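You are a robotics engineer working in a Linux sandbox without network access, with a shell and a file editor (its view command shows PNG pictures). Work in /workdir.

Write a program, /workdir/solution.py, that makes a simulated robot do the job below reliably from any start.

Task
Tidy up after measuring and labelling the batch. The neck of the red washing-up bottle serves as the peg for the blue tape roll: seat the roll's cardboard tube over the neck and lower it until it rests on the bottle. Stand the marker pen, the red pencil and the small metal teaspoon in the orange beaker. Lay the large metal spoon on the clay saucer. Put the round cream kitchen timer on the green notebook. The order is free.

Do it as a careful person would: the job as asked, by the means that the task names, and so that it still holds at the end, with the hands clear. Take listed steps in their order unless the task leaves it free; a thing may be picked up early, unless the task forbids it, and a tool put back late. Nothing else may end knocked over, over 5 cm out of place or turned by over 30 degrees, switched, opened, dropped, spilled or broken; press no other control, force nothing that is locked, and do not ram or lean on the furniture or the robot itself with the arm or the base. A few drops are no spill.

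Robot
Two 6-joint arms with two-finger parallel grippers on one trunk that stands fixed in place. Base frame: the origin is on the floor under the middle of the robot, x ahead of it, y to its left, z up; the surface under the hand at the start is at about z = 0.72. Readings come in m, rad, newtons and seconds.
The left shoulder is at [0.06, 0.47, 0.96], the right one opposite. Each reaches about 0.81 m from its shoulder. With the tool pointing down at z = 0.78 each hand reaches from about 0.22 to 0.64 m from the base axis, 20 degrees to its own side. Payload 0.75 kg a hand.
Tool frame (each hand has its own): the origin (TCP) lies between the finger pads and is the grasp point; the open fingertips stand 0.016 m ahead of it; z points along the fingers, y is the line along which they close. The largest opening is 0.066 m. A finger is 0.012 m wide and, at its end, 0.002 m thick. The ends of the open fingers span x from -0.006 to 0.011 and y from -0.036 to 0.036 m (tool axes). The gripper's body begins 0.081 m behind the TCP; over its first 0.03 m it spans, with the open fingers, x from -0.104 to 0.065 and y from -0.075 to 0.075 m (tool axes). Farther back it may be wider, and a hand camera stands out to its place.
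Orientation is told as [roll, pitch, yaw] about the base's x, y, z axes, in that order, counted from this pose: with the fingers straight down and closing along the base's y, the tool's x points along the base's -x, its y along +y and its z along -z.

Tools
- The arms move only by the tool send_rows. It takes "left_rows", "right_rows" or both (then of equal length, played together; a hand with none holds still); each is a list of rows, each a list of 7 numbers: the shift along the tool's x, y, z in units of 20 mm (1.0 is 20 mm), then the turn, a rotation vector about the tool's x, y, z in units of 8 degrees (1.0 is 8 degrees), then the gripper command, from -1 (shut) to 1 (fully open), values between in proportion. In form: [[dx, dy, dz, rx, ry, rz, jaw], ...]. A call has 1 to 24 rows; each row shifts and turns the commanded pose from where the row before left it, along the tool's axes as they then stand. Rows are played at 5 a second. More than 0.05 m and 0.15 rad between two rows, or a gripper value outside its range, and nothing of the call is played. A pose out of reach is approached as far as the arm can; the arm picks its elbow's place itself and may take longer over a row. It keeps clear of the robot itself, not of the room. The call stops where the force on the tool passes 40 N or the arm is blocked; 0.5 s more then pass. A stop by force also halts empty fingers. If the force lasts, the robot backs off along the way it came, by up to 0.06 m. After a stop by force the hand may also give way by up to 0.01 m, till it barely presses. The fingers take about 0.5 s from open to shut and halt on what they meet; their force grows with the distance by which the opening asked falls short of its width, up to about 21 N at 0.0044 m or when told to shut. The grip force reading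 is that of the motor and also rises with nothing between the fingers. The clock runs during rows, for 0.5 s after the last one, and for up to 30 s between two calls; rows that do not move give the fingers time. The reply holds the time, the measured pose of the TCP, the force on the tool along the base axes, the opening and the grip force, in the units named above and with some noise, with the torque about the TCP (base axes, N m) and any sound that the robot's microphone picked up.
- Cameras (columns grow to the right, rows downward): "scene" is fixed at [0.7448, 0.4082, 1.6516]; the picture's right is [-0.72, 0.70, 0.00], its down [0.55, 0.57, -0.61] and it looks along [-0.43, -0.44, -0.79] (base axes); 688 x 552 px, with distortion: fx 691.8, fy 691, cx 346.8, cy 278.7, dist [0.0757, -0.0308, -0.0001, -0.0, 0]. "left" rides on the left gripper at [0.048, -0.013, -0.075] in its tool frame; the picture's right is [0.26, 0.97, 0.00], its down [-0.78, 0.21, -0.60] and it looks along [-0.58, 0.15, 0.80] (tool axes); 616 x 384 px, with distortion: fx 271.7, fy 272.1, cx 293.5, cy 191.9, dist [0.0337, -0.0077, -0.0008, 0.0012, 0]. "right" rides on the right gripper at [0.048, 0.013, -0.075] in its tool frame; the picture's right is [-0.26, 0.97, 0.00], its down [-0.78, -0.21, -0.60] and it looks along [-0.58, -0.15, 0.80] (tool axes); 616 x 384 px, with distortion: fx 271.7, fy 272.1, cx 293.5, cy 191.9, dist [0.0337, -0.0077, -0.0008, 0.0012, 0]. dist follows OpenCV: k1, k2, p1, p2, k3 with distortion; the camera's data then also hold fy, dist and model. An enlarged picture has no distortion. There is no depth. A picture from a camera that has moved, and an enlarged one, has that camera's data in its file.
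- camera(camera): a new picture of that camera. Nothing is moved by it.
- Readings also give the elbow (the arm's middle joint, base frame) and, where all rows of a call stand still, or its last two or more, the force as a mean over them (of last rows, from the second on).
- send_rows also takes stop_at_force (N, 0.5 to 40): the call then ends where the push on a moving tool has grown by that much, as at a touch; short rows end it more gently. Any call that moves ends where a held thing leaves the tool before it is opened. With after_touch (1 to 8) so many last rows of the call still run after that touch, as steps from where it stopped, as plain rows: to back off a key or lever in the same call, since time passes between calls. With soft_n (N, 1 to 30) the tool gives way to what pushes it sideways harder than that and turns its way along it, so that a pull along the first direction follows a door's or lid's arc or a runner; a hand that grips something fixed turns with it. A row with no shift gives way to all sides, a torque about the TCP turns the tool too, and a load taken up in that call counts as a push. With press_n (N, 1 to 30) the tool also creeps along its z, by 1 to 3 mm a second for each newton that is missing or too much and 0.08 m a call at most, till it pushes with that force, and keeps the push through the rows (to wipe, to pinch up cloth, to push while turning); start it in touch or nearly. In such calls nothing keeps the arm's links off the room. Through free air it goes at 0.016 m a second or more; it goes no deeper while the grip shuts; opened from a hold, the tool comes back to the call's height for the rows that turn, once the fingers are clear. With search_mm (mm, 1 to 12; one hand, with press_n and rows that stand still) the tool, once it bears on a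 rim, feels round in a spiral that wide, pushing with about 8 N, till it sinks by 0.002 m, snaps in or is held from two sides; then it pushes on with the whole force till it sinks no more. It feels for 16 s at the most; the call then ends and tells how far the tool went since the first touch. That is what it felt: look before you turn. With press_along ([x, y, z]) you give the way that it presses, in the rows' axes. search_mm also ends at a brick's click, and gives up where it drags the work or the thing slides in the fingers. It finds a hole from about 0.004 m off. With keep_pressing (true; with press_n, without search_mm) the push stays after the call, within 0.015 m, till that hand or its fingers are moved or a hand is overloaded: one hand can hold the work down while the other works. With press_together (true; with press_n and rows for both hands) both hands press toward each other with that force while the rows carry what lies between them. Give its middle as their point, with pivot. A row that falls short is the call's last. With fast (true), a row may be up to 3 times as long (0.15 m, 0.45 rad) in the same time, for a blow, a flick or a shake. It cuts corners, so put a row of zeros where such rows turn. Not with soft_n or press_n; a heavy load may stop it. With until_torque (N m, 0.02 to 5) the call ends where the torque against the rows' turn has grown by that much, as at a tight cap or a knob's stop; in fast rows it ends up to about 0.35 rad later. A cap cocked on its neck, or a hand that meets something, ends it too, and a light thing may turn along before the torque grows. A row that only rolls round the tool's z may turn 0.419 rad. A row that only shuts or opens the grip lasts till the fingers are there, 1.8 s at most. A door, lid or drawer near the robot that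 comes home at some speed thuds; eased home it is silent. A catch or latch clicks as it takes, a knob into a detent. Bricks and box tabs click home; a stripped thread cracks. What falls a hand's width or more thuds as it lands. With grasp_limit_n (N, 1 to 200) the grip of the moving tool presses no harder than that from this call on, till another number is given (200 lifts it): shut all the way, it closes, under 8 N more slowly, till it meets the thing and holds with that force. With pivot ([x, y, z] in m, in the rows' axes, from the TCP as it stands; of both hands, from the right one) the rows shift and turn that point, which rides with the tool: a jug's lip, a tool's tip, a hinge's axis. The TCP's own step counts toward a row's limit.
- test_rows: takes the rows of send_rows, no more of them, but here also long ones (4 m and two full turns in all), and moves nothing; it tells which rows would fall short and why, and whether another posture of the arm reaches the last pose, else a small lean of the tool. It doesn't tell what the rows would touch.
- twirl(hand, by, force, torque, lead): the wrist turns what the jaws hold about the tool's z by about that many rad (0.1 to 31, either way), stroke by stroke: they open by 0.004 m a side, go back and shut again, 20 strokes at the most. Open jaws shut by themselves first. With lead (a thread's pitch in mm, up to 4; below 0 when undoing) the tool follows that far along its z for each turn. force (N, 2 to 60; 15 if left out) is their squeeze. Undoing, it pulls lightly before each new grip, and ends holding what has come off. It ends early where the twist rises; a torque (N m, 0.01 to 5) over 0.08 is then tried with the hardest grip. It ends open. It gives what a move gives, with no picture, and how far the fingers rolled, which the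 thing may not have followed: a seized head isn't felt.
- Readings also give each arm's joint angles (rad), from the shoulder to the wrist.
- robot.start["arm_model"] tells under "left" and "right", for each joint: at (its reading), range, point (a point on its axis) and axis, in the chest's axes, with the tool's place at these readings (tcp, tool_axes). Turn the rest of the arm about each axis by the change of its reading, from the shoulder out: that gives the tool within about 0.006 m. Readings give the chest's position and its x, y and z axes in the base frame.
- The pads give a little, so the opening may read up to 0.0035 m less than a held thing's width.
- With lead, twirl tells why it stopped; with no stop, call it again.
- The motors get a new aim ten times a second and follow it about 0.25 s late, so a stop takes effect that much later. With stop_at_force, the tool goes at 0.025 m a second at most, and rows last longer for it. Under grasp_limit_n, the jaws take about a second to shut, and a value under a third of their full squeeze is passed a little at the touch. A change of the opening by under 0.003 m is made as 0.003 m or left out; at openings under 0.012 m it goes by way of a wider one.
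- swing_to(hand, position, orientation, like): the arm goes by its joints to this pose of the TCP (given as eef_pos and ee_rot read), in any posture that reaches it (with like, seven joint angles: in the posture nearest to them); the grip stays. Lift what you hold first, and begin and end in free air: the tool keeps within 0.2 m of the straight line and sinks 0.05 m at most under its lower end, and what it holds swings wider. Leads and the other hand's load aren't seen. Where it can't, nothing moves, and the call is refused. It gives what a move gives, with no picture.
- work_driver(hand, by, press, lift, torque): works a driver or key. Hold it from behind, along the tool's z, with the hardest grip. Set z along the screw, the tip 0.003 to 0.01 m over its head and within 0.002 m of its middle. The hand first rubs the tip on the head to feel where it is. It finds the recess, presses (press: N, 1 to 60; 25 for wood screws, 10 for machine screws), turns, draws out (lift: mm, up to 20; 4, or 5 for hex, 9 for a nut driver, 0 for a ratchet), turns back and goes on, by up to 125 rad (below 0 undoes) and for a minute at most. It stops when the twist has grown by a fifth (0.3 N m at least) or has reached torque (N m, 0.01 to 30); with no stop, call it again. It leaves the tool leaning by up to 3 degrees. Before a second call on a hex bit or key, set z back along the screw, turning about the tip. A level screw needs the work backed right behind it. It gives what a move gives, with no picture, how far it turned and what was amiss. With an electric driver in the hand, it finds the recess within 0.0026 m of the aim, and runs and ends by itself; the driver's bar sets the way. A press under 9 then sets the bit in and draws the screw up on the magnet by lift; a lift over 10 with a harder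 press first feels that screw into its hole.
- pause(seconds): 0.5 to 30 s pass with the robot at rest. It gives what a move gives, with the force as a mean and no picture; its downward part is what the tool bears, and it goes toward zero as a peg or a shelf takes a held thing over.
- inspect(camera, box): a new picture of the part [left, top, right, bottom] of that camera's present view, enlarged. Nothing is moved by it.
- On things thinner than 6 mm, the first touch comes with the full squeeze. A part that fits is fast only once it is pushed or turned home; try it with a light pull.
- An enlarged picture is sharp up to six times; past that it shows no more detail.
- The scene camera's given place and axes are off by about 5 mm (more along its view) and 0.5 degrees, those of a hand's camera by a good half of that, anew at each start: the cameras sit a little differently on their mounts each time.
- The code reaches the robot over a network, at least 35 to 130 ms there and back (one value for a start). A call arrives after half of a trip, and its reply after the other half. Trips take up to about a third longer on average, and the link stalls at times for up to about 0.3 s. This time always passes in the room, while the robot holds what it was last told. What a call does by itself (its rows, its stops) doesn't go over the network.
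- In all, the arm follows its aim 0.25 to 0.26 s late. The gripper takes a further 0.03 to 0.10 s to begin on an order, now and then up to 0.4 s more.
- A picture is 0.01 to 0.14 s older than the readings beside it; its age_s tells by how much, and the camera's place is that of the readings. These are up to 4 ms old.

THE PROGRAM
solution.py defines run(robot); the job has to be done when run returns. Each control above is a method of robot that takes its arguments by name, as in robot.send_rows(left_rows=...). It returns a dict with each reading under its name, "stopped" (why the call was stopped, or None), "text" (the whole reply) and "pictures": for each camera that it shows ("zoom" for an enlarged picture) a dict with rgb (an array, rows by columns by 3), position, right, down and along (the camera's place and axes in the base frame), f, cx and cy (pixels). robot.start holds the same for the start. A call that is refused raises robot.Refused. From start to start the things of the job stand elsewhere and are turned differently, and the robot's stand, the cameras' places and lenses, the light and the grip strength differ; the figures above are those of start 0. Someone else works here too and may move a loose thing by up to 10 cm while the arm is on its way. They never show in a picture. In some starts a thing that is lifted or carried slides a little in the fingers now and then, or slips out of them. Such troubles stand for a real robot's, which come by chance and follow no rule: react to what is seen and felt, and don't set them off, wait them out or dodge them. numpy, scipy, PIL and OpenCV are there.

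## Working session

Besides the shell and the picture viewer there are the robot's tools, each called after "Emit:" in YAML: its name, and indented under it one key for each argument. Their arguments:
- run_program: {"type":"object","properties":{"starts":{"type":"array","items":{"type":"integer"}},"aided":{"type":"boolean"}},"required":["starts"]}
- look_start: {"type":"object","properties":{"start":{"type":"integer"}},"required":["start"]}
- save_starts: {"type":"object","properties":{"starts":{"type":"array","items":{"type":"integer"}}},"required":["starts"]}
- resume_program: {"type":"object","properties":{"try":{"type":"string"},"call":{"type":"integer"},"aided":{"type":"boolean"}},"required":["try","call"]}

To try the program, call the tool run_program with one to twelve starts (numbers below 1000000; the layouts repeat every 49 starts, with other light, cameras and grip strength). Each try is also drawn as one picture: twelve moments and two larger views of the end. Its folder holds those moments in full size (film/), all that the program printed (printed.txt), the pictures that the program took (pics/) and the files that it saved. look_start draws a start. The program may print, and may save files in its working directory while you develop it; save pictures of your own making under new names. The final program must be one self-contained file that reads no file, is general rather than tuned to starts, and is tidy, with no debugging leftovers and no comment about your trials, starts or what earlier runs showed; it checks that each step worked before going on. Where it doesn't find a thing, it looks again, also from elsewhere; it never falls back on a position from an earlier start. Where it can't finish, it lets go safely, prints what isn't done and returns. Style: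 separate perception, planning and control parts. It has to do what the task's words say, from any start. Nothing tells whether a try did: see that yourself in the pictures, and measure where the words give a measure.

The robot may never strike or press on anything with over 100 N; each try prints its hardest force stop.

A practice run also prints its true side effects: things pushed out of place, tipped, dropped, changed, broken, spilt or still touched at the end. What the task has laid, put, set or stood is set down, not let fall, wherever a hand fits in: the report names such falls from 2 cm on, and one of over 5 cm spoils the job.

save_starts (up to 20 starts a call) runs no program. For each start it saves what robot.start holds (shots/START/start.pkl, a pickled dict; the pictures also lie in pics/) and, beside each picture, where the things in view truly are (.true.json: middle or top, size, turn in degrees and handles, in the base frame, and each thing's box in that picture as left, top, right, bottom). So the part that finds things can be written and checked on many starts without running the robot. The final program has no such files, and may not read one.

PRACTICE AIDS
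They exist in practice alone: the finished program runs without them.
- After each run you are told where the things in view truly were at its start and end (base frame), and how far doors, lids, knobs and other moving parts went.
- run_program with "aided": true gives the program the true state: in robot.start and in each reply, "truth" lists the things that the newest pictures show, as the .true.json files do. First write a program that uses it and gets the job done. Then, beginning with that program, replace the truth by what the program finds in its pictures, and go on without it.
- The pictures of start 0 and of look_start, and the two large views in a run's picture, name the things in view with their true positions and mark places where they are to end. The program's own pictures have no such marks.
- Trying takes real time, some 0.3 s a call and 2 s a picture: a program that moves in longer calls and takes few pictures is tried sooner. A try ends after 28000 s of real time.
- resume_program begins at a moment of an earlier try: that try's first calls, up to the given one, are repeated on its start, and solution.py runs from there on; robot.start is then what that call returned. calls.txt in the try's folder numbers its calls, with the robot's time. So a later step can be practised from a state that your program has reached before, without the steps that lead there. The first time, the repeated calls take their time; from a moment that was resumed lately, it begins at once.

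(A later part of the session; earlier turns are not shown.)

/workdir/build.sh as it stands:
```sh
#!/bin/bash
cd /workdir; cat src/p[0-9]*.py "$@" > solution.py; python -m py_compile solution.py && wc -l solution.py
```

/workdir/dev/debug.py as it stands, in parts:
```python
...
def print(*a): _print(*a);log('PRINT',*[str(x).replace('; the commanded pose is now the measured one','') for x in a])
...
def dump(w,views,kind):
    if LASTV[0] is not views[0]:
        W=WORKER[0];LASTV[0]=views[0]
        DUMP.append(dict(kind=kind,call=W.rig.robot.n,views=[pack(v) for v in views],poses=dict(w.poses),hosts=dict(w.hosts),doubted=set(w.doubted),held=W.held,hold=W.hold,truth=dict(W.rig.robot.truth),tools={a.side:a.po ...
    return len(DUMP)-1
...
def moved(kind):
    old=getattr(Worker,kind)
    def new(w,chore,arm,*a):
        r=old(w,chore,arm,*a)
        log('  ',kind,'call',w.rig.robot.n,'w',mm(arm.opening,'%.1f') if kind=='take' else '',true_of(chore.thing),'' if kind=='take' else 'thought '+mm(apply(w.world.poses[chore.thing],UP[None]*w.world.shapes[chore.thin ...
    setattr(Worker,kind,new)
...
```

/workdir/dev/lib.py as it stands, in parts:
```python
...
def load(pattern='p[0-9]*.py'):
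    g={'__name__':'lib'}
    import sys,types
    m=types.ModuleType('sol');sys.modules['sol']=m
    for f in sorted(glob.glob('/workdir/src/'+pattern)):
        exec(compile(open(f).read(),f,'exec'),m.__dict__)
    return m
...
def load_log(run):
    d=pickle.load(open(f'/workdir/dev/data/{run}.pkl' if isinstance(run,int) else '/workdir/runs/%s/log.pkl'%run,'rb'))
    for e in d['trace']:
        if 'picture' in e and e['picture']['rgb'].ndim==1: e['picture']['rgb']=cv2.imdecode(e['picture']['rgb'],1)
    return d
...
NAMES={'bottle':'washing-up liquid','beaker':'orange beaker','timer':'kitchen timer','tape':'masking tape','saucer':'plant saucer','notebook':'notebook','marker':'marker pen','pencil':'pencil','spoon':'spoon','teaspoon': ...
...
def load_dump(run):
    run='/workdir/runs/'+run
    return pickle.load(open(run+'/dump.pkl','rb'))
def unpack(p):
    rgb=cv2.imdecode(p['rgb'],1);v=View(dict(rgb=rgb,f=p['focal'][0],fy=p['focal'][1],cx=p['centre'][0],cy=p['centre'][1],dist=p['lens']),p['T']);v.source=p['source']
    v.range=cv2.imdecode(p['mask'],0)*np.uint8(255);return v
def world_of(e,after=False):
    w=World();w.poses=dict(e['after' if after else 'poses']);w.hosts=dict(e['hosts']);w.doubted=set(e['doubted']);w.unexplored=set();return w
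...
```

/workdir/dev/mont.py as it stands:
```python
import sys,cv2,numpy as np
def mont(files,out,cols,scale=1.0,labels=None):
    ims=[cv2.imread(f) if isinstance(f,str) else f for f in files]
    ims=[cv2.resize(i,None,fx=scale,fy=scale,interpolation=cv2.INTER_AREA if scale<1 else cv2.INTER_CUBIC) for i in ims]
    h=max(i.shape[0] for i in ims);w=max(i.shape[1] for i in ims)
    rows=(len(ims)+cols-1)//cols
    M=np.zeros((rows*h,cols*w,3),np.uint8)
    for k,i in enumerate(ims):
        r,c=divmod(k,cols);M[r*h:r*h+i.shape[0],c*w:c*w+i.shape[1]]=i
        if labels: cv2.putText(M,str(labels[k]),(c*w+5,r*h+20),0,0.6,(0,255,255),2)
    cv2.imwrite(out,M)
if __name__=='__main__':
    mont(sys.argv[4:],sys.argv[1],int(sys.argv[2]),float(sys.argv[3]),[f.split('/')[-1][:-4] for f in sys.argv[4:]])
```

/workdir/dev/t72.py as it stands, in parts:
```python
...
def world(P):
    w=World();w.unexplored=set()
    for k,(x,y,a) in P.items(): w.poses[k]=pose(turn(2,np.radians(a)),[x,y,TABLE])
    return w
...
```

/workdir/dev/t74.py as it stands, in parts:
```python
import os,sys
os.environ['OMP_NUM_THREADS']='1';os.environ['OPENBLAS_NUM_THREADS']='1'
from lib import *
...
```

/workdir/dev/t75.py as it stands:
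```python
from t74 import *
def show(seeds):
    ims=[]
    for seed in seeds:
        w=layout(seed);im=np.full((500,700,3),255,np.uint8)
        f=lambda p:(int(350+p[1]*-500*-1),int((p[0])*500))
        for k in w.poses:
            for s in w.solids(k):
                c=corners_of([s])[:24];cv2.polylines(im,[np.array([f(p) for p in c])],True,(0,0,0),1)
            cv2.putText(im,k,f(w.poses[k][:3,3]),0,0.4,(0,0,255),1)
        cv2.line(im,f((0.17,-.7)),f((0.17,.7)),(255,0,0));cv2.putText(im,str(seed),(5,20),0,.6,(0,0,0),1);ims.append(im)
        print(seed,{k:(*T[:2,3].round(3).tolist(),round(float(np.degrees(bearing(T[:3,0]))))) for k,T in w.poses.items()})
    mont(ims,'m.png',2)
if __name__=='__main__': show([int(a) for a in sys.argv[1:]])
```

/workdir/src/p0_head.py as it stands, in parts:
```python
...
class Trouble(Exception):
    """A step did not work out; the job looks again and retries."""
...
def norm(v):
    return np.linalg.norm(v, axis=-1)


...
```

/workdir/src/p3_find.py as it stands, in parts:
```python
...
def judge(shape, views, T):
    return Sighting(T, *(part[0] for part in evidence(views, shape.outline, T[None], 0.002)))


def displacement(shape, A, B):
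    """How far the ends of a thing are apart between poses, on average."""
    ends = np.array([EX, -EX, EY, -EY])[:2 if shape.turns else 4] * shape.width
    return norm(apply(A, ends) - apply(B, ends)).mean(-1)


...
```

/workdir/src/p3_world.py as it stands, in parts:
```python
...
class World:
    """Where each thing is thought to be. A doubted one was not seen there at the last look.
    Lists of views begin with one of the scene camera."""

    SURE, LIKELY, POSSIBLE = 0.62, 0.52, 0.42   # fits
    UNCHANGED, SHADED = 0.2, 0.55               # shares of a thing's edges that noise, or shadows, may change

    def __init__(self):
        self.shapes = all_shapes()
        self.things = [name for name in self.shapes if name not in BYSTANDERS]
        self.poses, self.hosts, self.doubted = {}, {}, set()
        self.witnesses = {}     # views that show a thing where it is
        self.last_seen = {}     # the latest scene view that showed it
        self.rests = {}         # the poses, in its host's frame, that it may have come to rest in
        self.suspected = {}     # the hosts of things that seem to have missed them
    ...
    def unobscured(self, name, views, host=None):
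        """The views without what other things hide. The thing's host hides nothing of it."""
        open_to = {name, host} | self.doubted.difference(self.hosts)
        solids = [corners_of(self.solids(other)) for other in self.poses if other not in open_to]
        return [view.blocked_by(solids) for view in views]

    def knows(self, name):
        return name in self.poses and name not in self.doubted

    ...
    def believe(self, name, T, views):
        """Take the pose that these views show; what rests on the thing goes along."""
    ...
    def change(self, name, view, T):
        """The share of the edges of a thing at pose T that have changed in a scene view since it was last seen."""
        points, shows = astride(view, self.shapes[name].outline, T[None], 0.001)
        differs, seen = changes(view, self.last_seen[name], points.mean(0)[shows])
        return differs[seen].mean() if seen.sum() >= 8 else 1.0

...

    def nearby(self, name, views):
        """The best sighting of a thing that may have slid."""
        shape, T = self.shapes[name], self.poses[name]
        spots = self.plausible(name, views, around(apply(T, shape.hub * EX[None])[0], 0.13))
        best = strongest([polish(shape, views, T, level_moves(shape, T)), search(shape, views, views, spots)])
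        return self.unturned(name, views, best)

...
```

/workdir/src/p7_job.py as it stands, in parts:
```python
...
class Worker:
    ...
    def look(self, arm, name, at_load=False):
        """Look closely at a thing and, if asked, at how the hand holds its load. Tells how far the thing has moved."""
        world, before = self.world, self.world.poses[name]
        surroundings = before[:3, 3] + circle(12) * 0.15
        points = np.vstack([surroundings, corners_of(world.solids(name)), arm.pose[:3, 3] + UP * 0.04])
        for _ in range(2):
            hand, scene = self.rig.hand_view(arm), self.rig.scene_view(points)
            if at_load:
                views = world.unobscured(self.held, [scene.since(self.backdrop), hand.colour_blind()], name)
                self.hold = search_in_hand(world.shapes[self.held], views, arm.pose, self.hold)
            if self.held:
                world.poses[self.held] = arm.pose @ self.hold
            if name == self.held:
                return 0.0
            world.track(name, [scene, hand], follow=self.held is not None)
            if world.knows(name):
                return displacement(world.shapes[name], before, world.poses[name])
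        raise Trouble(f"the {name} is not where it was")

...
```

View /workdir/dev/m.png

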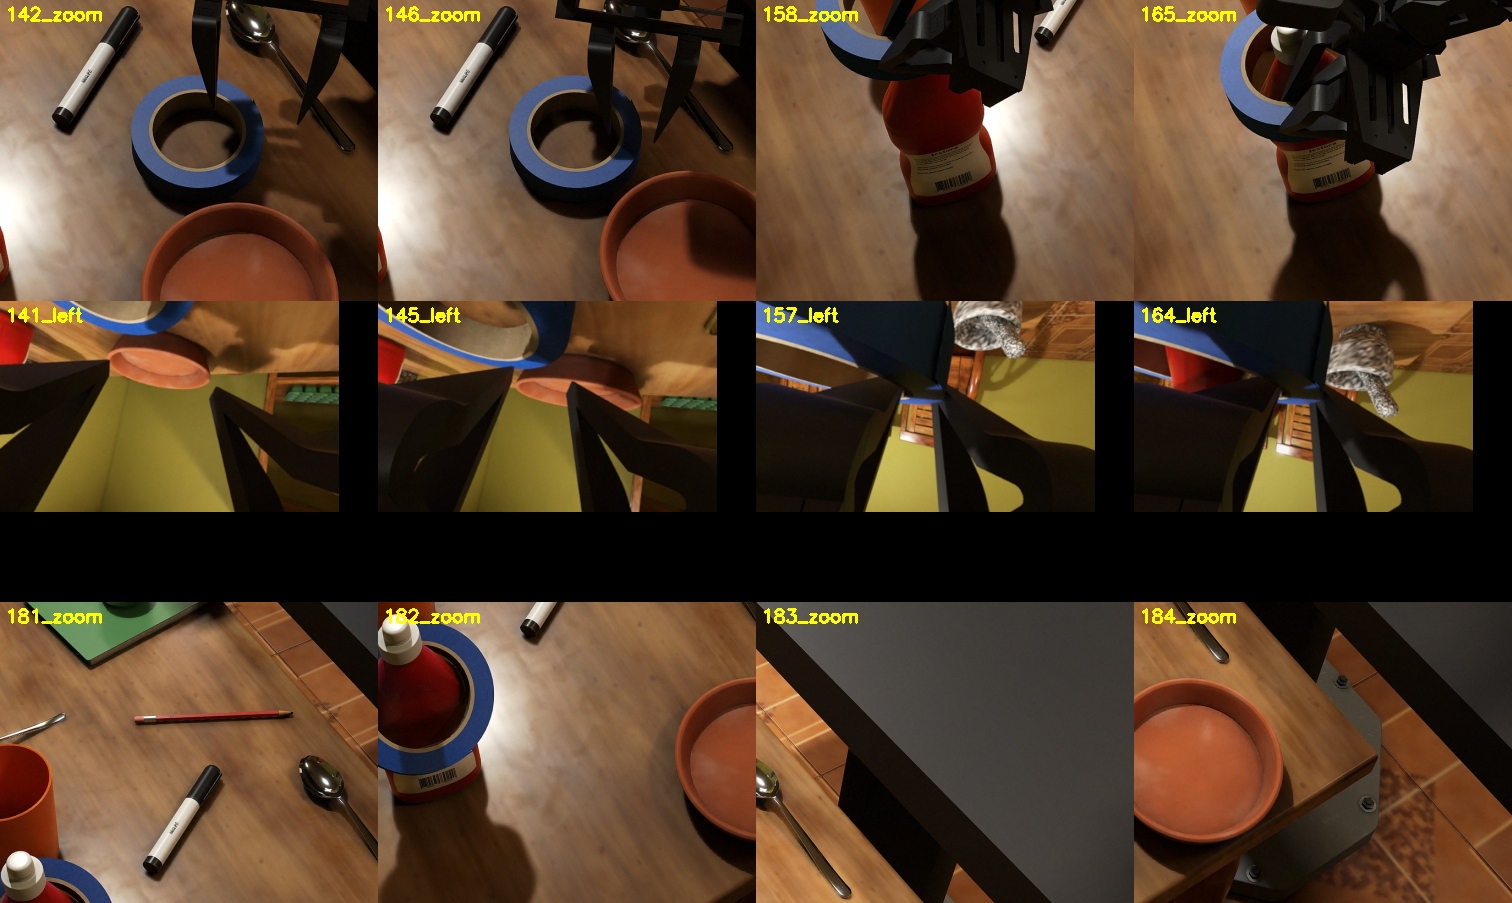

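```bash
cd /workdir; sed -n 175,351p src/p3_find.py; cat dev/debug.py
```

```text
             flanks([0.01, 0.02, 0.03, 0.04, 0.045, 0.05], 0.0305, colour(BRIGHT[0], DARK[0])),
             band(0.0358, 0.031, DARK, 1, 16)],
            [prism((0, 0), 0, 0.06, 0.031)],
            balls=np.vstack([np.c_[circle(8) * 0.016 + UP * z, [0.015] * 8] for z in (0.015, 0.045)])),
        "tape": round_shape(
            [rim(0.025, 0.056, BLUE, 32, crease=True), rim(0.025, 0.041, -BLUE, 32),
             flanks([0.006, 0.019], 0.056, BLUE), band(0, 0.056, BLUE, -1, 32, crease=True)],
            [prism((0, 0), 0, 0.025, 0.056, hole=0.038)],
            balls=np.vstack([np.c_[circle(24) * 0.047 + UP * z, [0.009] * 24] for z in (0.007, 0.018)])),
        "saucer": round_shape(
            [rim(0.026, 0.075, CLAY, 48), rim(0.026, 0.075, CLAY, 24, slack=0.012),
             rim(0.006, 0.06, DUSTY, 24, crease=True)],
            [prism((0, 0), 0, 0.028, 0.075, hole=0.062)]),
        "notebook": notebook_shape(),
        "marker": marker_shape(),
        "pencil": pencil_shape(),
        "spoon": spoon_shape(1.0),
        "teaspoon": spoon_shape(0.741)}


# ======================================================================================
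# Perception: finding things
# ======================================================================================

CHANCE_FIT, CLEAR_FIT = 0.3, 0.72
RELUCTANCE = 2.0        # evidence that it takes to believe in a shift of 1 m


def astride(view, elements, poses, gap):
    """For each pose and edge, a point just inside and one just outside of it, and whether it faces the view."""
    at, tangent, _, _, front, back, span, sizes = np.moveaxis(elements, 1, 0)
    poses = np.float32(poses)
    sight = np.float32(apply(inverse(poses), view.eye[None])) - at
    across = np.cross(tangent, sight)
    distance = np.sqrt(np.einsum("kni,kni->kn", across, across)) + np.float32(1e-6)
    across /= distance[..., None]
    radius = sizes[:, 0] + np.abs(along_each(across, span))
    shows = (along_each(sight, front) >= 0) & (along_each(sight, back) <= 0) & (distance > 1.3 * radius)
    radius /= np.sqrt(np.maximum(1 - (radius / distance) ** 2, 0.4))
    gap = np.maximum(np.maximum(sizes[:, 1], np.float32(gap)), distance * np.float32(1.2 / view.focal[0]))
    offsets = np.stack([np.where(radius > 0, np.maximum(radius - gap, 0), -gap), radius + gap])
    return apply(poses, at + across * offsets[..., None]), shows


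def contrasts(view, elements, poses, gap):
    """For each pose and edge, how clearly (-1 to 1) the view shows that edge, and whether it could."""
    points, shows = astride(view, elements, poses, gap)
    tones, seen = view.tones_at(points)
    step = tones[0] - tones[1]
    if view.any_colour:
        rise = 2.5 * (norm(step) - 0.1)
    else:
        rise = np.maximum(along_each(step, elements[:, 2]), along_each(step, elements[:, 3]))
    return np.tanh(rise), shows & seen[0] & seen[1]


def along_each(vectors, directions):
    return np.einsum("kni,ni->kn", vectors, directions)


def evidence(views, elements, poses, gap):
    """How much better than by chance the views show the edges at each pose, and how much of them they could show.
    A view counts by its sharpness at that place."""
    total, shown = np.zeros((2, len(poses)))
    middles = apply(poses, np.float64(elements[:, 0].mean(0, keepdims=True)))[:, 0]
    extent = norm(np.ptp(elements[:, 0], axis=0)) / 2
    for view in views:
        pixel = norm(middles - view.eye) / view.focal[0]
        beside = np.abs(view.project(middles) - view.size / 2) - view.size / 2
        inside = np.flatnonzero(beside.max(1) < 1.5 * extent / pixel)
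        for part in np.array_split(inside, len(inside) // 1500 + 1) if len(inside) else ():
            clear, seen = contrasts(view, elements, poses[part], gap)
            weight = 1.3 / (1 + (pixel[part] / max(0.001, 0.012 * extent)) ** 2)
            total[part] += weight * ((clear - CHANCE_FIT) * seen).mean(1)
            shown[part] += weight * seen.mean(1)
    return total, shown


@dataclass
class Sighting:
    T: np.ndarray
    evidence: float
    shown: float

    @property
    def fit(self):
        """Mean clearness of the edges that could be seen; it is low where few could."""
        return self.evidence / max(self.shown, 0.35) + CHANCE_FIT


def judge(shape, views, T):
    return Sighting(T, *(part[0] for part in evidence(views, shape.outline, T[None], 0.002)))


def displacement(shape, A, B):
    """How far the ends of a thing are apart between poses, on average."""
    ends = np.array([EX, -EX, EY, -EY])[:2 if shape.turns else 4] * shape.width
    return norm(apply(A, ends) - apply(B, ends)).mean(-1)


def polish(shape, views, T, moves, size=0.003):
    """Climb to the best fitting pose near T. Moves (n, 6) are the ways in which it may change, each about 1 m long."""
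    steps = np.array([np.zeros(len(moves)), *np.eye(len(moves)), *-np.eye(len(moves)),
                      *np.random.default_rng(0).normal(0, 0.8, (8 * len(moves), len(moves)))]) @ moves
    start = T
    for scale in size * 0.5 ** np.arange(int(np.log2(size / 0.0003)) + 1):
        for _ in range(6):
            poses = T @ pose(from_rotvec(steps[:, :3] * scale), steps[:, 3:] * scale)
            total, shown = evidence(views, shape.outline, poses, max(scale, 0.0012))
            best = np.argmax(total - RELUCTANCE * displacement(shape, poses, start))
            T = poses[best]
            if best == 0:
                break
    return Sighting(T, total[best], shown[best])


def level_moves(shape, T):
    """Shifts over the table and, unless it is round, turns about the vertical, in the axes of a thing at pose T."""
    x, y, z = T[:3, :3]
    return np.array([np.r_[0 * x, x], np.r_[0 * y, y], np.r_[z / shape.width, 0 * z]])[:3 if shape.turns else 2]


def best_of(values, count):
    return np.argsort(-values)[:count]


def likeliest(shape, views, poses, count=4):
    """A few distinct poses, out of many, that fit the views best."""
    if len(poses) > 3000:
        poses = poses[best_of(evidence(views, shape.outline[::3], poses, 0.004)[0], 2000)]
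    poses, found = poses[best_of(evidence(views, shape.outline, poses, 0.003)[0], 2000)], []
    while len(poses) and len(found) < count:
        found.append(poses[0])
        marks = apply(poses, np.outer([-1, 1], EX if shape.turns else UP) * 0.05)
        poses = poses[norm(marks - marks[0]).max(1) > 0.012]
    return found


def level_poses(shape, views, spots):
    """Poses worth trying for a thing that stands or lies as usual, with its hub on one of the spots."""
    spots = spots[best_of(evidence(views, shape.core, shift(spots - EX * shape.hub), 0.004)[0], 600)]
    yaws = np.arange(0, shape.turns + 1e-6, 0.06)
    return (pose(turn(2, yaws), spots[:, None]) @ shift(-EX * shape.hub)).reshape(-1, 4, 4)


def strongest(sightings):
    return max(sightings, key=lambda sighting: sighting.evidence)


def search(shape, leading, views, spots):
    """The best sighting of a thing on a level. The leading views propose and all views judge."""
    if not len(spots):
        return Sighting(np.eye(4), 0.0, 0.0)
    starts = likeliest(shape, leading, level_poses(shape, leading, spots))
    best = strongest(polish(shape, views, T, level_moves(shape, T)) for T in starts)
    if shape.thin:
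        T = best.T @ pose(turn(2, np.pi), 2 * shape.hub * EX)
        return strongest([best, polish(shape, views, T, level_moves(shape, T))])
    return best


def search_in_hand(shape, views, tool, hold):
    """The hold of a thing that may have slid or swung between the pads. It takes clear evidence to change it."""
    pads = shift([0.0025, 0, 0.012])
    axes, centre = hold[:3, :3], (inverse(hold) @ pads)[:3, 3]
    moves = np.vstack([np.c_[np.zeros((3, 3)), axes * [[1], [0.5], [1]]],
                       np.r_[axes[1], np.cross(centre, axes[1])] / (2 * shape.width)])
    best = polish(shape, views, tool @ hold, moves, 0.0015)
    if best.fit < CLEAR_FIT:
        swing, across, along = combinations(
            np.arange(-0.72, 0.73, 0.03), np.arange(-0.006, 0.007, 0.003), np.arange(-0.018, 0.019, 0.003))
        lengthwise = unit(hold[:3, 0] * [1, 0, 1]) if shape.turns else EX
        slides = np.outer(along, lengthwise) + np.outer(across, np.cross(EY, lengthwise))
        poses = tool @ pads @ pose(turn(1, swing), np.zeros(3)) @ shift(slides) @ inverse(pads) @ hold
        other = strongest(polish(shape, views, T, moves) for T in likeliest(shape, views, poses, 3))
        best = other if other.fit > best.fit + 0.2 else best
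    return inverse(tool) @ best.T if best.fit > CLEAR_FIT else hold


# ---------------- development hooks (not part of the final program)
import pickle,time,traceback
LOG=open('log.txt','w');DUMP=[];T0=time.time();_print=print
def log(*a): _print('%4.0f'%(time.time()-T0),*a,file=LOG,flush=True)
def print(*a): _print(*a);log('PRINT',*[str(x).replace('; the commanded pose is now the measured one','') for x in a])
NAMES={'bottle':'washing-up liquid','beaker':'orange beaker','timer':'kitchen timer','tape':'masking tape','saucer':'plant saucer','notebook':'notebook','marker':'marker pen','pencil':'pencil','spoon':'spoon','teaspoon':'teaspoon'}
def mm(v,f='%.0f'): return ','.join(f%(x*1000) for x in np.ravel(v))
class Spy:
    def __init__(s,r): s.r=r;s.start=r.start;s.Refused=r.Refused;s.n=0;s.truth={t['name']:t for t in r.start.get('truth',[])}
    def __getattr__(s,name):
        def f(**k):
            out=getattr(s.r,name)(**k);s.n+=1
            for t in out.get('truth',[]) or []: s.truth[t['name']]=t
            if 'icrophone' in out.get('text',''): log('   SOUND call',s.n,[l[:120] for l in out['text'].split('\n') if 'icrophone' in l])
            return out
        return f
def true_of(name):
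    t=WORKER[0].rig.robot.truth.get(NAMES.get(name))
    return 'true %s yaw %s tilt %s'%(mm(np.subtract(t['centre'],UP*TABLE)),t.get('yaw'),t.get('tilt')) if t else ''
def pack(v):
    g=min(1,255/np.percentile(v.rgb[::4,::4],99.9))
    return dict(rgb=cv2.imencode('.jpg',np.clip(np.where(v.rgb>0,np.maximum(v.rgb*g,3),0),0,255).astype(np.uint8),[cv2.IMWRITE_JPEG_QUALITY,97,cv2.IMWRITE_JPEG_SAMPLING_FACTOR,cv2.IMWRITE_JPEG_SAMPLING_FACTOR_444])[1],T=v.T.copy(),focal=v.focal,centre=v.centre,lens=v.lens,source=('hand' if v.lens.any() else 'scene',None),mask=cv2.imencode('.png',(v.range>0).astype(np.uint8))[1])
LASTV=[None];NOTE=[];DEPTH=[0]
def dump(w,views,kind):
    if LASTV[0] is not views[0]:
        W=WORKER[0];LASTV[0]=views[0]
        DUMP.append(dict(kind=kind,call=W.rig.robot.n,views=[pack(v) for v in views],poses=dict(w.poses),hosts=dict(w.hosts),doubted=set(w.doubted),held=W.held,hold=W.hold,truth=dict(W.rig.robot.truth),tools={a.side:a.pose for a in W.arms}))
    return len(DUMP)-1
def noting(f,tag):
    def new(*a,**k):
        s=f(*a,**k);NOTE.append('%s %.2f/%.1f'%(tag,s.fit,s.shown));return s
    return new
search=noting(search,'s');_nearby=World.nearby
def nearby(w,name,views):
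    h=judge(w.shapes[name],views,w.poses[name]);s=_nearby(w,name,views);NOTE[:]=['here %.2f/%.1f other %.2f by %.0f'%(h.fit,h.shown,s.fit,1000*displacement(w.shapes[name],s.T,w.poses[name]))];return s
World.nearby=nearby
def watch(kind):
    old=getattr(World,kind)
    def new(w,name,views,*a,**k):
        n=dump(w,views,kind);before=w.poses.get(name);host=w.hosts.get(name);wit=len(w.witnesses.get(name,[]))
        if not DEPTH[0]: NOTE.clear()
        DEPTH[0]+=1
        try: old(w,name,views,*a,**k)
        finally: DEPTH[0]-=1
        DUMP[n]['after']=dict(w.poses)
        if DEPTH[0]: return
        T=w.poses.get(name);d=0 if before is None or T is None else displacement(w.shapes[name],before,T)
        if kind=='confirm' and (wit or host=='beaker') and w.hosts.get(name)==host and w.knows(name) and d==0: return
        if kind=='confirm' and name=='tape': NOTE.append(true_of(name)[-8:])
        if kind=='confirm' and host!='beaker': s=judge(w.shapes[name],w.unobscured(name,views,host),T);NOTE.append('%.2f'%s.fit)
        if kind=='track' and not NOTE and d<0.002: return
        if kind=='find' and before is None and T is not None and (n==0 or len(w.witnesses[name])>2 and float(NOTE[-1][2:6])>0.62): return
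        log('  #%d'%n,kind,name,*NOTE,*(['at',mm(T[:3,3]-UP*TABLE),'yaw %.0f'%np.degrees(bearing(T[:3,0])),'moved %.1f'%(d*1000)] if T is not None else []),'' if w.knows(name) else 'DOUBT',true_of(name) if d>0.004 or not w.knows(name) else '')
    setattr(World,kind,new)
for kind in ('track','find','confirm','refine'): watch(kind)
_sih=search_in_hand
CEN={'timer':0.017,'tape':0.0125,'spoon':0.0085,'teaspoon':0.0065,'marker':0.009,'pencil':0.00375}
def resid(W,T):
    t=W.rig.robot.truth.get(NAMES[W.held]);host=[c.host for c in W.chores if c.thing==W.held][0];h=W.rig.robot.truth.get(NAMES[host])
    if not t or not h: return ''
    d=t['centre']+(W.world.poses[host][:3,3]-h['centre'])*[1,1,0]-apply(T,UP[None]*CEN[W.held])[0]
    return '%s tilt%+.0f'%(mm(d),t['tilt']-np.degrees(np.arccos(np.clip(T[2,2],-1,1))))
def search_in_hand(shape,views,tool,hold):
    W=WORKER[0];n=dump(W.world,[RAW[0],views[1]],'hand');h=_sih(shape,views,tool,hold);tw=twist_between(hold,h);DUMP[n]['in_hand']=tool@h
    log('  #%d'%n,'in hand %.2f'%judge(shape,views,tool@h).fit,'resid',resid(W,tool@hold),*(['-> shift',mm(tw[3:]),'swing %.0f'%np.degrees(tw[1]),'resid',resid(W,tool@h)] if tw.any() and norm(tw[3:])>0.0015 else []));return h
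RAW=[None];_sv=Rig.scene_view
def scene_view(r,*a): RAW[0]=_sv(r,*a);return RAW[0]
Rig.scene_view=scene_view
_retake=Arm.retake_aim
def retake_aim(a):
    p=a.pose;_retake(a);log('   retake',a.side,'moved',mm(a.pose[:3,3]-p[:3,3]))
Arm.retake_aim=retake_aim
_cheapest=cheapest
def cheapest(planners,*a,**k):
    p=_cheapest(planners,*a,**k)
    log('PLAN',planners[0].chore.thing,'' if planners[0].goal is None else 'relay',*((p.side,'%.1f'%p.cost,np.round(p.genes[:3],2)) if p else ['none']));return p
def moved(kind):
    old=getattr(Worker,kind)
    def new(w,chore,arm,*a):
        r=old(w,chore,arm,*a)
        log('  ',kind,'call',w.rig.robot.n,'w',mm(arm.opening,'%.1f') if kind=='take' else '',true_of(chore.thing),'' if kind=='take' else 'thought '+mm(apply(w.world.poses[chore.thing],UP[None]*w.world.shapes[chore.thing].height/2)-UP*TABLE));return r
    setattr(Worker,kind,new)
for kind in ('take','set_down'): moved(kind)
_jaws=Arm.set_jaws
def set_jaws(a,o,**k):
    _jaws(a,o,**k)
    if o==0: log('   shut call',a.rig.robot.n,'w',mm(a.opening,'%.1f'),'tcp',mm(a.pose[:3,3]-UP*TABLE))
Arm.set_jaws=set_jaws
LAGS=[];_pl=Arm.play
def play(a,aims,**k):
    q,aim=a.q,a.aim
    try: _pl(a,aims,**k)
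    finally: LAGS.append(dict(side=a.side,q0=q,aim0=aim,aims=aims,q=a.q,held=WORKER[0].held,stopped=a.rig.reply['stopped'],call=a.rig.robot.n,F=a.reading('contact_force'),w=a.opening,adrift=a.adrift))
Arm.play=play
WORKER=[None];_init=Worker.__init__
def __init__(s,robot): WORKER[0]=s;_init(s,robot)
Worker.__init__=__init__
_run=run
def run(robot):
    try: _run(Spy(robot))
    except Exception: log(traceback.format_exc());raise
    finally:
        import resource
        pickle.dump(LAGS,open('lags.pkl','wb'));pickle.dump(DUMP,open('dump.pkl','wb'));log('end, calls',WORKER[0].rig.robot.n,'MB',resource.getrusage(resource.RUSAGE_SELF).ru_maxrss//1024)
_lower=Arm.lower;_follow=Arm.follow;STEPS=[]
def follow(a,path,*x):
    _follow(a,path,*x);STEPS.append('%s/%.0f'%(mm(a.pose[2,3]-a.model.forward(path[-1])[2,3]),a.reading('contact_force')[2]))
Arm.follow=follow
def lower(a,T):
    STEPS.clear();r=_lower(a,T);log('   lower',*STEPS,'miss',mm(a.pose[:3,3]-T[:3,3]));return r
Arm.lower=lower
_likeness=likeness
def likeness(*a):
    r=_likeness(*a);log('   likeness %.2f'%r,true_of('timer'));return r
```

```bash
cd /workdir; ls runs/*/dump.pkl | wc -l; ls runs/*/dump.pkl | awk -F/ '{print substr($2,1,3)}' | uniq -c | tr '\n' ' '; cat > dev/t76.py <<'E'
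import os,sys
os.environ['OMP_NUM_THREADS']='1';os.environ['OPENBLAS_NUM_THREADS']='1'
from lib import *
import time
def job(run):
    D=load_dump(run);table=None;out=[];n=0;tt=0;off={}
    for i,e in enumerate(D):
        if e['kind']=='hand': continue
        v=unpack(e['views'][0])
        parked=all(T[2,3]>0.95 and abs(T[1,3])>0.3 for T in e['tools'].values())
        if parked: table=v;continue
        if table is None or e['kind']!='track': continue
        w=world_of(e)
        for name in ('bottle','beaker','saucer','tape','timer','notebook'):
            if name==e['held'] or name not in w.poses or name in w.hosts: continue
            shape,T=w.shapes[name],w.poses[name];w.last_seen[name]=w.unobscured(name,[table])[0]
            t0=time.time();views=w.unobscured(name,[v]);ch=w.change(name,views[0],T);n+=1
            t=e['truth'].get(NAMES[name]);err=norm(np.array(t['centre'][:2])-T[:2,3]) if t else -1
            if ch>w.UNCHANGED:
                here,other=judge(shape,views,T),w.nearby(name,views);d=displacement(shape,T,other.T);ch2=w.change(name,views[0],other.T)
                err2=norm(np.array(t['centre'][:2])-other.T[:2,3]) if t else -1
                out.append((run,i,name,ch,here.fit,here.shown,other.fit,other.shown,d,ch2,err,err2,time.time()-t0,min(norm(X[:2,3]-other.T[:2,3]) for X in e['tools'].values())))
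            else: out.append((run,i,name,ch,0,0,0,0,0,0,err,err,time.time()-t0,0))
    return out
if __name__=='__main__':
    R=[]
    for r in sorted(glob.glob('/workdir/runs/'+sys.argv[1]+'/dump.pkl')):
        R+=job(r.split('/')[-2]);pickle.dump(R,open('watch.pkl','wb'))
E
cd dev; time python t76.py '052_start16[78]'; python - <<'E'
import pickle
R=pickle.load(open('watch.pkl','rb'));print(len(R),sum(r[12] for r in R))
for r in R:
    if (r[8]>0.01 and r[6]>0.45) or r[10]>0.025: print(*r[:3],*['%.2f'%x for x in r[3:8]],'d %.3f ch2 %.2f err %.3f -> %.3f  %.1fs tool %.2f'%r[8:])
E
cat mc1.txt | wc -l; grep -c FAIL mc1.txt
```

```text
120
      1 011       3 013       3 014       4 018       4 019       5 020       5 022       5 028       5 029       5 035       6 039       2 040       5 041       5 042       6 043       8 044       8 045       8 046       8 049       8 050       8 051       8 052 186 22.247260570526123
052_start167 8 beaker 1.00 0.30 0.00 0.56 0.32 d 0.116 ch2 0.00 err 0.004 -> 0.114  0.1s tool 0.17
052_start167 9 beaker 1.00 0.30 0.00 0.57 0.32 d 0.116 ch2 0.00 err 0.004 -> 0.115  0.1s tool 0.17
052_start167 12 bottle 1.00 0.35 0.04 0.46 0.12 d 0.040 ch2 1.00 err 0.005 -> 0.038  0.2s tool 0.02
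052_start167 20 beaker 1.00 0.37 0.04 0.50 0.35 d 0.155 ch2 0.20 err 0.004 -> 0.157  0.1s tool 0.18
052_start167 20 notebook 0.25 0.40 0.05 0.49 0.10 d 0.185 ch2 0.25 err 0.003 -> 0.040  0.4s tool 0.18
052_start167 22 bottle 1.00 0.34 0.02 0.46 0.28 d 0.029 ch2 0.00 err 0.005 -> 0.032  0.3s tool 0.11
052_start167 27 bottle 1.00 0.34 0.02 0.46 0.54 d 0.117 ch2 0.87 err 0.005 -> 0.119  0.3s tool 0.23
052_start167 29 bottle 1.00 0.30 0.00 0.51 0.66 d 0.091 ch2 0.03 err 0.005 -> 0.083  0.5s tool 0.27
052_start167 32 bottle 1.00 0.33 0.04 0.46 0.81 d 0.094 ch2 0.07 err 0.005 -> 0.097  0.6s tool 0.09
052_start168 3 bottle 1.00 0.30 0.00 0.47 0.24 d 0.100 ch2 0.77 err 0.002 -> 0.098  0.2s tool 0.30
052_start168 18 saucer 1.00 0.30 0.00 0.53 0.52 d 0.143 ch2 0.60 err 0.003 -> 0.141  0.1s tool 0.15
052_start168 22 saucer 1.00 0.30 0.00 0.46 0.39 d 0.139 ch2 0.44 err 0.003 -> 0.136  0.1s tool 0.14
7
0
real	0m27.355s
user	0m23.269s
sys	0m0.193s
```

```bash
cd /workdir/dev; pgrep -af t74; (python t76.py '0[45][0-9]_*' > /dev/null 2>&1; echo done > watch.done) & sleep 570; wc -l mc1.txt
```

```text
32 mc1.txt
```

```bash
cd /workdir/dev; for i in $(seq 57); do [ -f watch.done ] && break; sleep 10; done; ls watch.done; wc -l mc1.txt; python - <<'E'
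import pickle
R=pickle.load(open('watch.pkl','rb'));print(len(R),len({r[0] for r in R}),sum(r[12] for r in R))
E
```

```text
watch.done
69 mc1.txt
6248 74 907.9415555000305
```

```bash
cd /workdir/dev; python - <<'E'
import pickle
R=pickle.load(open('watch.pkl','rb'))
print('true moves (not yet known):')
for r in R:
    if r[10]>0.025: print(*r[:3],*['%.2f'%x for x in r[3:8]],'d %.3f ch2 %.2f err %.3f -> %.3f  %.1fs tool %.2f'%r[8:])
print('false:')
for r in R:
    if r[10]<=0.025 and r[8]>0.01 and r[6]>0.58 and r[6]>r[4]+0.12: print(*r[:3],*['%.2f'%x for x in r[3:8]],'d %.3f ch2 %.2f err %.3f -> %.3f  %.1fs tool %.2f'%r[8:])
E
```

```text
true moves (not yet known):
042_start57 17 timer 0.98 -0.17 0.55 0.63 0.31 d 0.095 ch2 0.96 err 0.092 -> 0.006  0.3s tool 0.11
042_start57 18 timer 0.98 -0.17 0.55 0.63 0.31 d 0.095 ch2 0.96 err 0.092 -> 0.006  0.3s tool 0.11
046_start119 2 timer 1.00 -0.01 0.43 0.85 0.28 d 0.049 ch2 1.00 err 0.048 -> 0.001  0.2s tool 0.02
046_start119 3 timer 1.00 -0.03 0.43 0.85 0.28 d 0.049 ch2 1.00 err 0.048 -> 0.001  0.2s tool 0.02
046_start99 6 timer 0.88 -0.08 0.39 0.81 0.73 d 0.095 ch2 0.98 err 0.096 -> 0.002  0.1s tool 0.12
046_start99 7 timer 0.88 -0.09 0.39 0.80 0.73 d 0.095 ch2 0.98 err 0.096 -> 0.002  0.1s tool 0.12
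049_start150 2 timer 0.95 0.05 0.43 0.53 0.13 d 0.042 ch2 1.00 err 0.041 -> 0.005  0.1s tool 0.02
049_start150 3 timer 0.95 0.07 0.43 0.54 0.13 d 0.042 ch2 1.00 err 0.040 -> 0.005  0.1s tool 0.02
051_start159 2 timer 0.98 0.07 0.58 0.49 0.26 d 0.044 ch2 0.67 err 0.075 -> 0.057  0.2s tool 0.04
051_start159 3 timer 0.98 0.08 0.58 0.49 0.26 d 0.044 ch2 0.62 err 0.075 -> 0.058  0.2s tool 0.04
051_start161 3 timer 0.91 0.24 0.66 0.96 0.70 d 0.092 ch2 0.95 err 0.095 -> 0.004  0.3s tool 0.13
051_start161 4 timer 0.91 0.23 0.66 0.96 0.70 d 0.093 ch2 0.96 err 0.095 -> 0.004  0.2s tool 0.13
051_start163 3 timer 0.96 -0.15 0.71 0.86 0.74 d 0.054 ch2 0.95 err 0.058 -> 0.005  0.3s tool 0.08
051_start163 4 timer 0.98 -0.13 0.71 0.86 0.74 d 0.054 ch2 0.96 err 0.058 -> 0.005  0.3s tool 0.08
false:
041_start2 10 bottle 1.00 0.43 0.07 0.59 0.36 d 0.052 ch2 0.40 err 0.001 -> 0.051  0.3s tool 0.10
041_start57 2 bottle 1.00 0.30 0.00 0.66 0.34 d 0.145 ch2 0.63 err 0.004 -> 0.149  0.6s tool 0.28
041_start57 3 bottle 1.00 0.30 0.00 0.68 0.34 d 0.059 ch2 0.56 err 0.004 -> 0.062  0.5s tool 0.30
041_start62 10 bottle 1.00 0.42 0.07 0.68 0.34 d 0.053 ch2 0.28 err 0.003 -> 0.050  0.3s tool 0.09
042_start2 14 bottle 1.00 0.43 0.07 0.60 0.34 d 0.049 ch2 0.28 err 0.001 -> 0.048  0.6s tool 0.10
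042_start22 21 bottle 1.00 0.30 0.00 0.66 0.30 d 0.066 ch2 0.76 err 0.001 -> 0.063  0.2s tool 0.07
042_start22 26 bottle 1.00 0.30 0.00 0.64 0.30 d 0.066 ch2 0.69 err 0.001 -> 0.063  0.2s tool 0.09
042_start57 2 bottle 1.00 0.30 0.00 0.62 0.36 d 0.146 ch2 0.65 err 0.004 -> 0.149  0.4s tool 0.28
042_start57 3 bottle 1.00 0.30 0.00 0.72 0.34 d 0.059 ch2 0.56 err 0.004 -> 0.062  0.5s tool 0.30
042_start57 17 bottle 1.00 0.30 0.00 0.59 0.22 d 0.066 ch2 0.83 err 0.004 -> 0.069  0.3s tool 0.31
042_start57 18 bottle 1.00 0.30 0.00 0.61 0.22 d 0.066 ch2 0.83 err 0.004 -> 0.070  0.5s tool 0.31
043_start2 10 bottle 1.00 0.43 0.07 0.59 0.34 d 0.051 ch2 0.40 err 0.000 -> 0.050  0.6s tool 0.10
043_start2 22 bottle 1.00 0.30 0.00 0.61 0.28 d 0.068 ch2 0.80 err 0.000 -> 0.068  0.3s tool 0.20
043_start2 23 bottle 1.00 0.30 0.00 0.61 0.28 d 0.068 ch2 0.80 err 0.000 -> 0.068  0.2s tool 0.20
043_start2 26 bottle 1.00 0.30 0.00 0.60 0.24 d 0.063 ch2 0.92 err 0.000 -> 0.063  0.3s tool 0.21
043_start57 2 bottle 1.00 0.30 0.00 0.59 0.38 d 0.145 ch2 0.68 err 0.004 -> 0.149  0.5s tool 0.28
043_start57 3 bottle 1.00 0.30 0.00 0.64 0.36 d 0.061 ch2 0.58 err 0.004 -> 0.065  0.5s tool 0.30
044_start101 27 bottle 1.00 0.39 0.10 0.68 0.20 d 0.070 ch2 0.00 err 0.004 -> 0.070  0.5s tool 0.33
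044_start101 28 bottle 1.00 0.39 0.10 0.68 0.20 d 0.071 ch2 0.00 err 0.004 -> 0.070  0.6s tool 0.33
044_start102 32 bottle 1.00 0.30 0.00 0.65 0.31 d 0.084 ch2 0.75 err 0.003 -> 0.082  0.2s tool 0.33
045_start118 33 bottle 1.00 0.30 0.00 0.59 0.16 d 0.109 ch2 0.00 err 0.003 -> 0.110  0.6s tool 0.28
045_start118 34 bottle 1.00 0.30 0.00 0.59 0.16 d 0.109 ch2 0.00 err 0.003 -> 0.110  0.6s tool 0.28
046_start105 39 bottle 1.00 0.30 0.00 0.59 0.26 d 0.147 ch2 0.92 err 0.002 -> 0.148  0.5s tool 0.26
046_start107 10 saucer 1.00 0.39 0.05 0.59 0.32 d 0.124 ch2 0.48 err 0.002 -> 0.122  0.3s tool 0.09
046_start108 11 saucer 1.00 0.42 0.06 0.59 0.31 d 0.080 ch2 0.22 err 0.001 -> 0.079  0.3s tool 0.11
049_start147 30 bottle 1.00 0.22 0.06 0.58 0.31 d 0.106 ch2 0.00 err 0.006 -> 0.105  0.5s tool 0.12
049_start149 29 bottle 1.00 0.30 0.00 0.66 0.22 d 0.078 ch2 0.00 err 0.000 -> 0.078  0.2s tool 0.24
049_start149 30 bottle 1.00 0.30 0.00 0.68 0.30 d 0.126 ch2 0.60 err 0.000 -> 0.126  0.2s tool 0.25
049_start57 2 bottle 1.00 0.30 0.00 0.59 0.38 d 0.145 ch2 0.75 err 0.004 -> 0.149  0.4s tool 0.28
050_start158 22 bottle 1.00 0.30 0.00 0.58 0.36 d 0.155 ch2 0.00 err 0.004 -> 0.152  0.2s tool 0.22
051_start163 16 bottle 1.00 0.38 0.07 0.59 0.36 d 0.049 ch2 0.30 err 0.005 -> 0.047  0.5s tool 0.09
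051_start165 15 bottle 1.00 0.46 0.14 0.61 0.24 d 0.101 ch2 0.00 err 0.002 -> 0.078  0.2s tool 0.29
052_start169 5 bottle 0.64 0.35 0.20 0.59 0.29 d 0.021 ch2 0.79 err 0.001 -> 0.011  0.5s tool 0.44
052_start169 7 bottle 1.00 0.43 0.12 0.60 0.16 d 0.026 ch2 0.00 err 0.001 -> 0.026  0.4s tool 0.16
052_start169 7 beaker 1.00 0.30 0.00 0.61 0.33 d 0.146 ch2 0.00 err 0.001 -> 0.147  0.2s tool 0.20
052_start169 8 beaker 1.00 0.30 0.00 0.69 0.32 d 0.152 ch2 0.04 err 0.001 -> 0.153  0.2s tool 0.20
052_start169 10 bottle 1.00 0.39 0.13 0.63 0.20 d 0.027 ch2 0.08 err 0.001 -> 0.026  0.2s tool 0.07
052_start196 2 timer 0.36 0.40 0.72 0.59 0.73 d 0.025 ch2 0.21 err 0.007 -> 0.030  0.1s tool 0.06
052_start198 14 bottle 1.00 0.45 0.08 0.66 0.34 d 0.052 ch2 0.22 err 0.003 -> 0.047  0.2s tool 0.09
052_start198 24 bottle 1.00 0.45 0.08 0.66 0.35 d 0.063 ch2 0.00 err 0.003 -> 0.057  0.2s tool 0.21
052_start198 29 bottle 1.00 0.45 0.08 0.68 0.36 d 0.062 ch2 0.00 err 0.003 -> 0.056  0.2s tool 0.18
```

```bash
cd /workdir && python - <<'E'
p='src/p3_world.py';s=open(p).read()
s=s.replace('''    SURE, LIKELY, POSSIBLE = 0.62, 0.52, 0.42   # fits
    UNCHANGED, SHADED = 0.2, 0.55               # shares of a thing's edges that noise, or shadows, may change
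''','''    CERTAIN, SURE, LIKELY, POSSIBLE = 0.78, 0.62, 0.52, 0.42    # fits
    UNCHANGED, SHADED = 0.2, 0.55   # shares of a thing's edges that noise, or shadows, may change
''')
s=s.replace('''    def nearby(self, name, views):
''','''    def notice(self, name, view):
        """Follow a bulky thing on the table if a scene view leaves no doubt that it was moved, and tell whether so."""
        if self.shapes[name].thin or name in self.hosts or not self.knows(name):
            return False
        T, views = self.poses[name], self.unobscured(name, [view])
        if self.change(name, views[0], T) > self.SHADED:
            other = self.nearby(name, views)
            if other.fit > self.CERTAIN and self.change(name, views[0], other.T) > self.SHADED:
                self.believe(name, other.T, views)
        return displacement(self.shapes[name], T, self.poses[name]) > 0.006

    def nearby(self, name, views):
''')
open(p,'w').write(s)
p='src/p7_job.py';s=open(p).read()
s=s.replace('''                world.poses[self.held] = arm.pose @ self.hold
            if name == self.held:
''','''                world.poses[self.held] = arm.pose @ self.hold
            for other in world.things:
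                if other not in (name, self.held) and world.notice(other, scene):
                    raise Trouble(f"the {other} has been moved, perhaps into the way")
            if name == self.held:
''')
s=s.replace('''"""Look closely at a thing and, if asked, at how the hand holds its load. Tells how far the thing has moved."""''','''"""Look closely at a thing, at its neighbours and, if asked, at how the hand holds its load.
        Tells how far the thing has moved."""''')
open(p,'w').write(s)
E
cd dev; python - <<'E'
import pickle
R=pickle.load(open('watch.pkl','rb'))
for r in R:
    if r[3]>0.55 and r[6]>0.74 and r[9]>0.5 and r[10]<0.025: print(*r[:3],*['%.2f'%x for x in r[3:8]],'d %.3f ch2 %.2f err %.3f -> %.3f  %.1fs tool %.2f'%r[8:])
E
grep -v " ok " mc1.txt; wc -l mc1.txt
```

```text
041_start2 5 notebook 0.63 0.92 0.99 0.96 1.00 d 0.001 ch2 0.68 err 0.003 -> 0.004  0.4s tool 0.00
041_start57 10 saucer 0.94 0.83 0.39 0.81 0.38 d 0.002 ch2 0.79 err 0.002 -> 0.004  0.1s tool 0.17
041_start62 10 saucer 0.72 0.79 0.34 0.80 0.34 d 0.000 ch2 0.86 err 0.000 -> 0.001  0.1s tool 0.25
042_start2 9 notebook 0.62 0.96 0.97 0.96 0.97 d 0.001 ch2 0.66 err 0.003 -> 0.003  0.8s tool 0.00
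042_start3 10 saucer 0.56 0.93 0.52 0.97 0.52 d 0.002 ch2 0.51 err 0.002 -> 0.003  0.3s tool 0.17
042_start3 19 saucer 0.62 0.92 0.91 0.92 0.91 d 0.000 ch2 0.62 err 0.005 -> 0.006  0.1s tool 0.08
042_start57 29 saucer 0.97 0.81 0.39 0.80 0.39 d 0.001 ch2 0.88 err 0.003 -> 0.003  0.1s tool 0.17
043_start2 5 notebook 0.65 0.95 0.99 0.95 0.99 d 0.000 ch2 0.65 err 0.003 -> 0.003  0.8s tool 0.00
043_start57 10 saucer 0.94 0.83 0.39 0.81 0.39 d 0.001 ch2 0.88 err 0.003 -> 0.003  0.3s tool 0.17
045_start111 11 saucer 0.69 0.84 0.31 0.86 0.31 d 0.002 ch2 0.58 err 0.003 -> 0.004  0.3s tool 0.24
049_start149 41 beaker 0.87 0.32 0.43 0.91 0.38 d 0.007 ch2 0.83 err 0.008 -> 0.002  0.1s tool 0.01
049_start57 8 saucer 0.60 0.93 0.52 0.93 0.53 d 0.001 ch2 0.53 err 0.002 -> 0.003  0.3s tool 0.20
050_start155 11 saucer 0.66 0.92 0.34 0.90 0.33 d 0.000 ch2 0.66 err 0.002 -> 0.002  0.3s tool 0.19
050_start158 3 beaker 0.55 0.92 0.54 0.98 0.58 d 0.003 ch2 0.51 err 0.004 -> 0.004  0.2s tool 0.15
051_start162 3 timer 0.79 0.72 0.34 0.97 0.35 d 0.003 ch2 0.75 err 0.001 -> 0.002  0.1s tool 0.02
052_start170 3 timer 0.62 0.84 0.64 0.84 0.64 d 0.000 ch2 0.62 err 0.002 -> 0.002  0.2s tool 0.02
052_start198 29 beaker 0.70 0.77 0.47 0.93 0.47 d 0.005 ch2 0.67 err 0.007 -> 0.002  0.1s tool 0.01
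82 FAIL time:0.3 tape:1.1 [spoon: no arm has a way to move the spoon] teas:0.4 mark:1.3 penc:1.1 [spoon: no arm has a way to move the spoon] 391
76 mc1.txt
```

```bash
cd /workdir && python - <<'E'
p='src/p3_world.py';s=open(p).read()
a=s.index('        if self.shapes[name].thin or name in self.hosts or not self.knows(name):');b=s.index('    def nearby(')
s=s[:a]+'''        if self.shapes[name].thin or name in self.hosts or not self.knows(name):
            return False
        T, views = self.poses[name], self.unobscured(name, [view])
        if self.change(name, views[0], T) < self.SHADED:
            return False
        other = self.nearby(name, views)
        moved = (other.fit > self.CERTAIN and displacement(self.shapes[name], T, other.T) > 0.015
                 and self.change(name, views[0], other.T) > self.SHADED)
        if moved:
            self.believe(name, other.T, views)
        return moved

'''+s[b:]
open(p,'w').write(s)
E
cd dev; python t75.py 82
```

```text
82 {'vinegar': (0.731, -0.357, 0), 'basin': (0.691, -0.642, 0), 'bottle': (0.579, 0.219, -33), 'beaker': (0.541, -0.014, -70), 'notebook': (0.332, -0.344, -51), 'saucer': (0.562, 0.221, -142), 'tape': (0.348, 0.162, -15), 'timer': (0.544, -0.172, -63), 'spoon': (0.23, 0.264, -94), 'marker': (0.374, -0.106, -166), 'pencil': (0.253, -0.024, -107), 'teaspoon': (0.331, -0.161, -14)}
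```

View /workdir/dev/m.png

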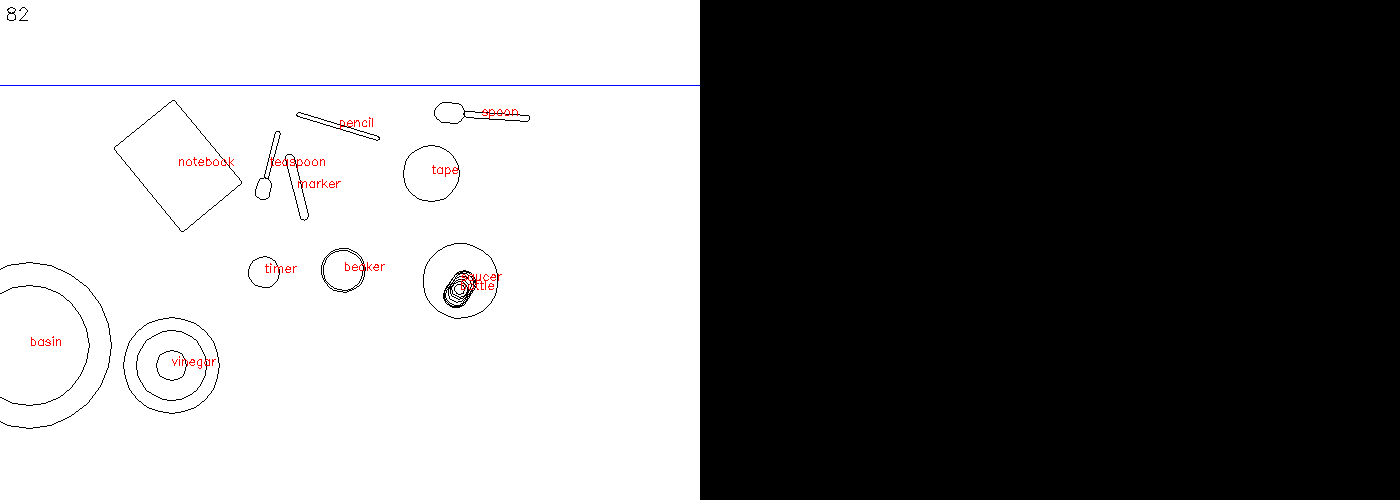

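```bash
cd /workdir && ./build.sh dev/debug.py
```

```text
2331 solution.py
```

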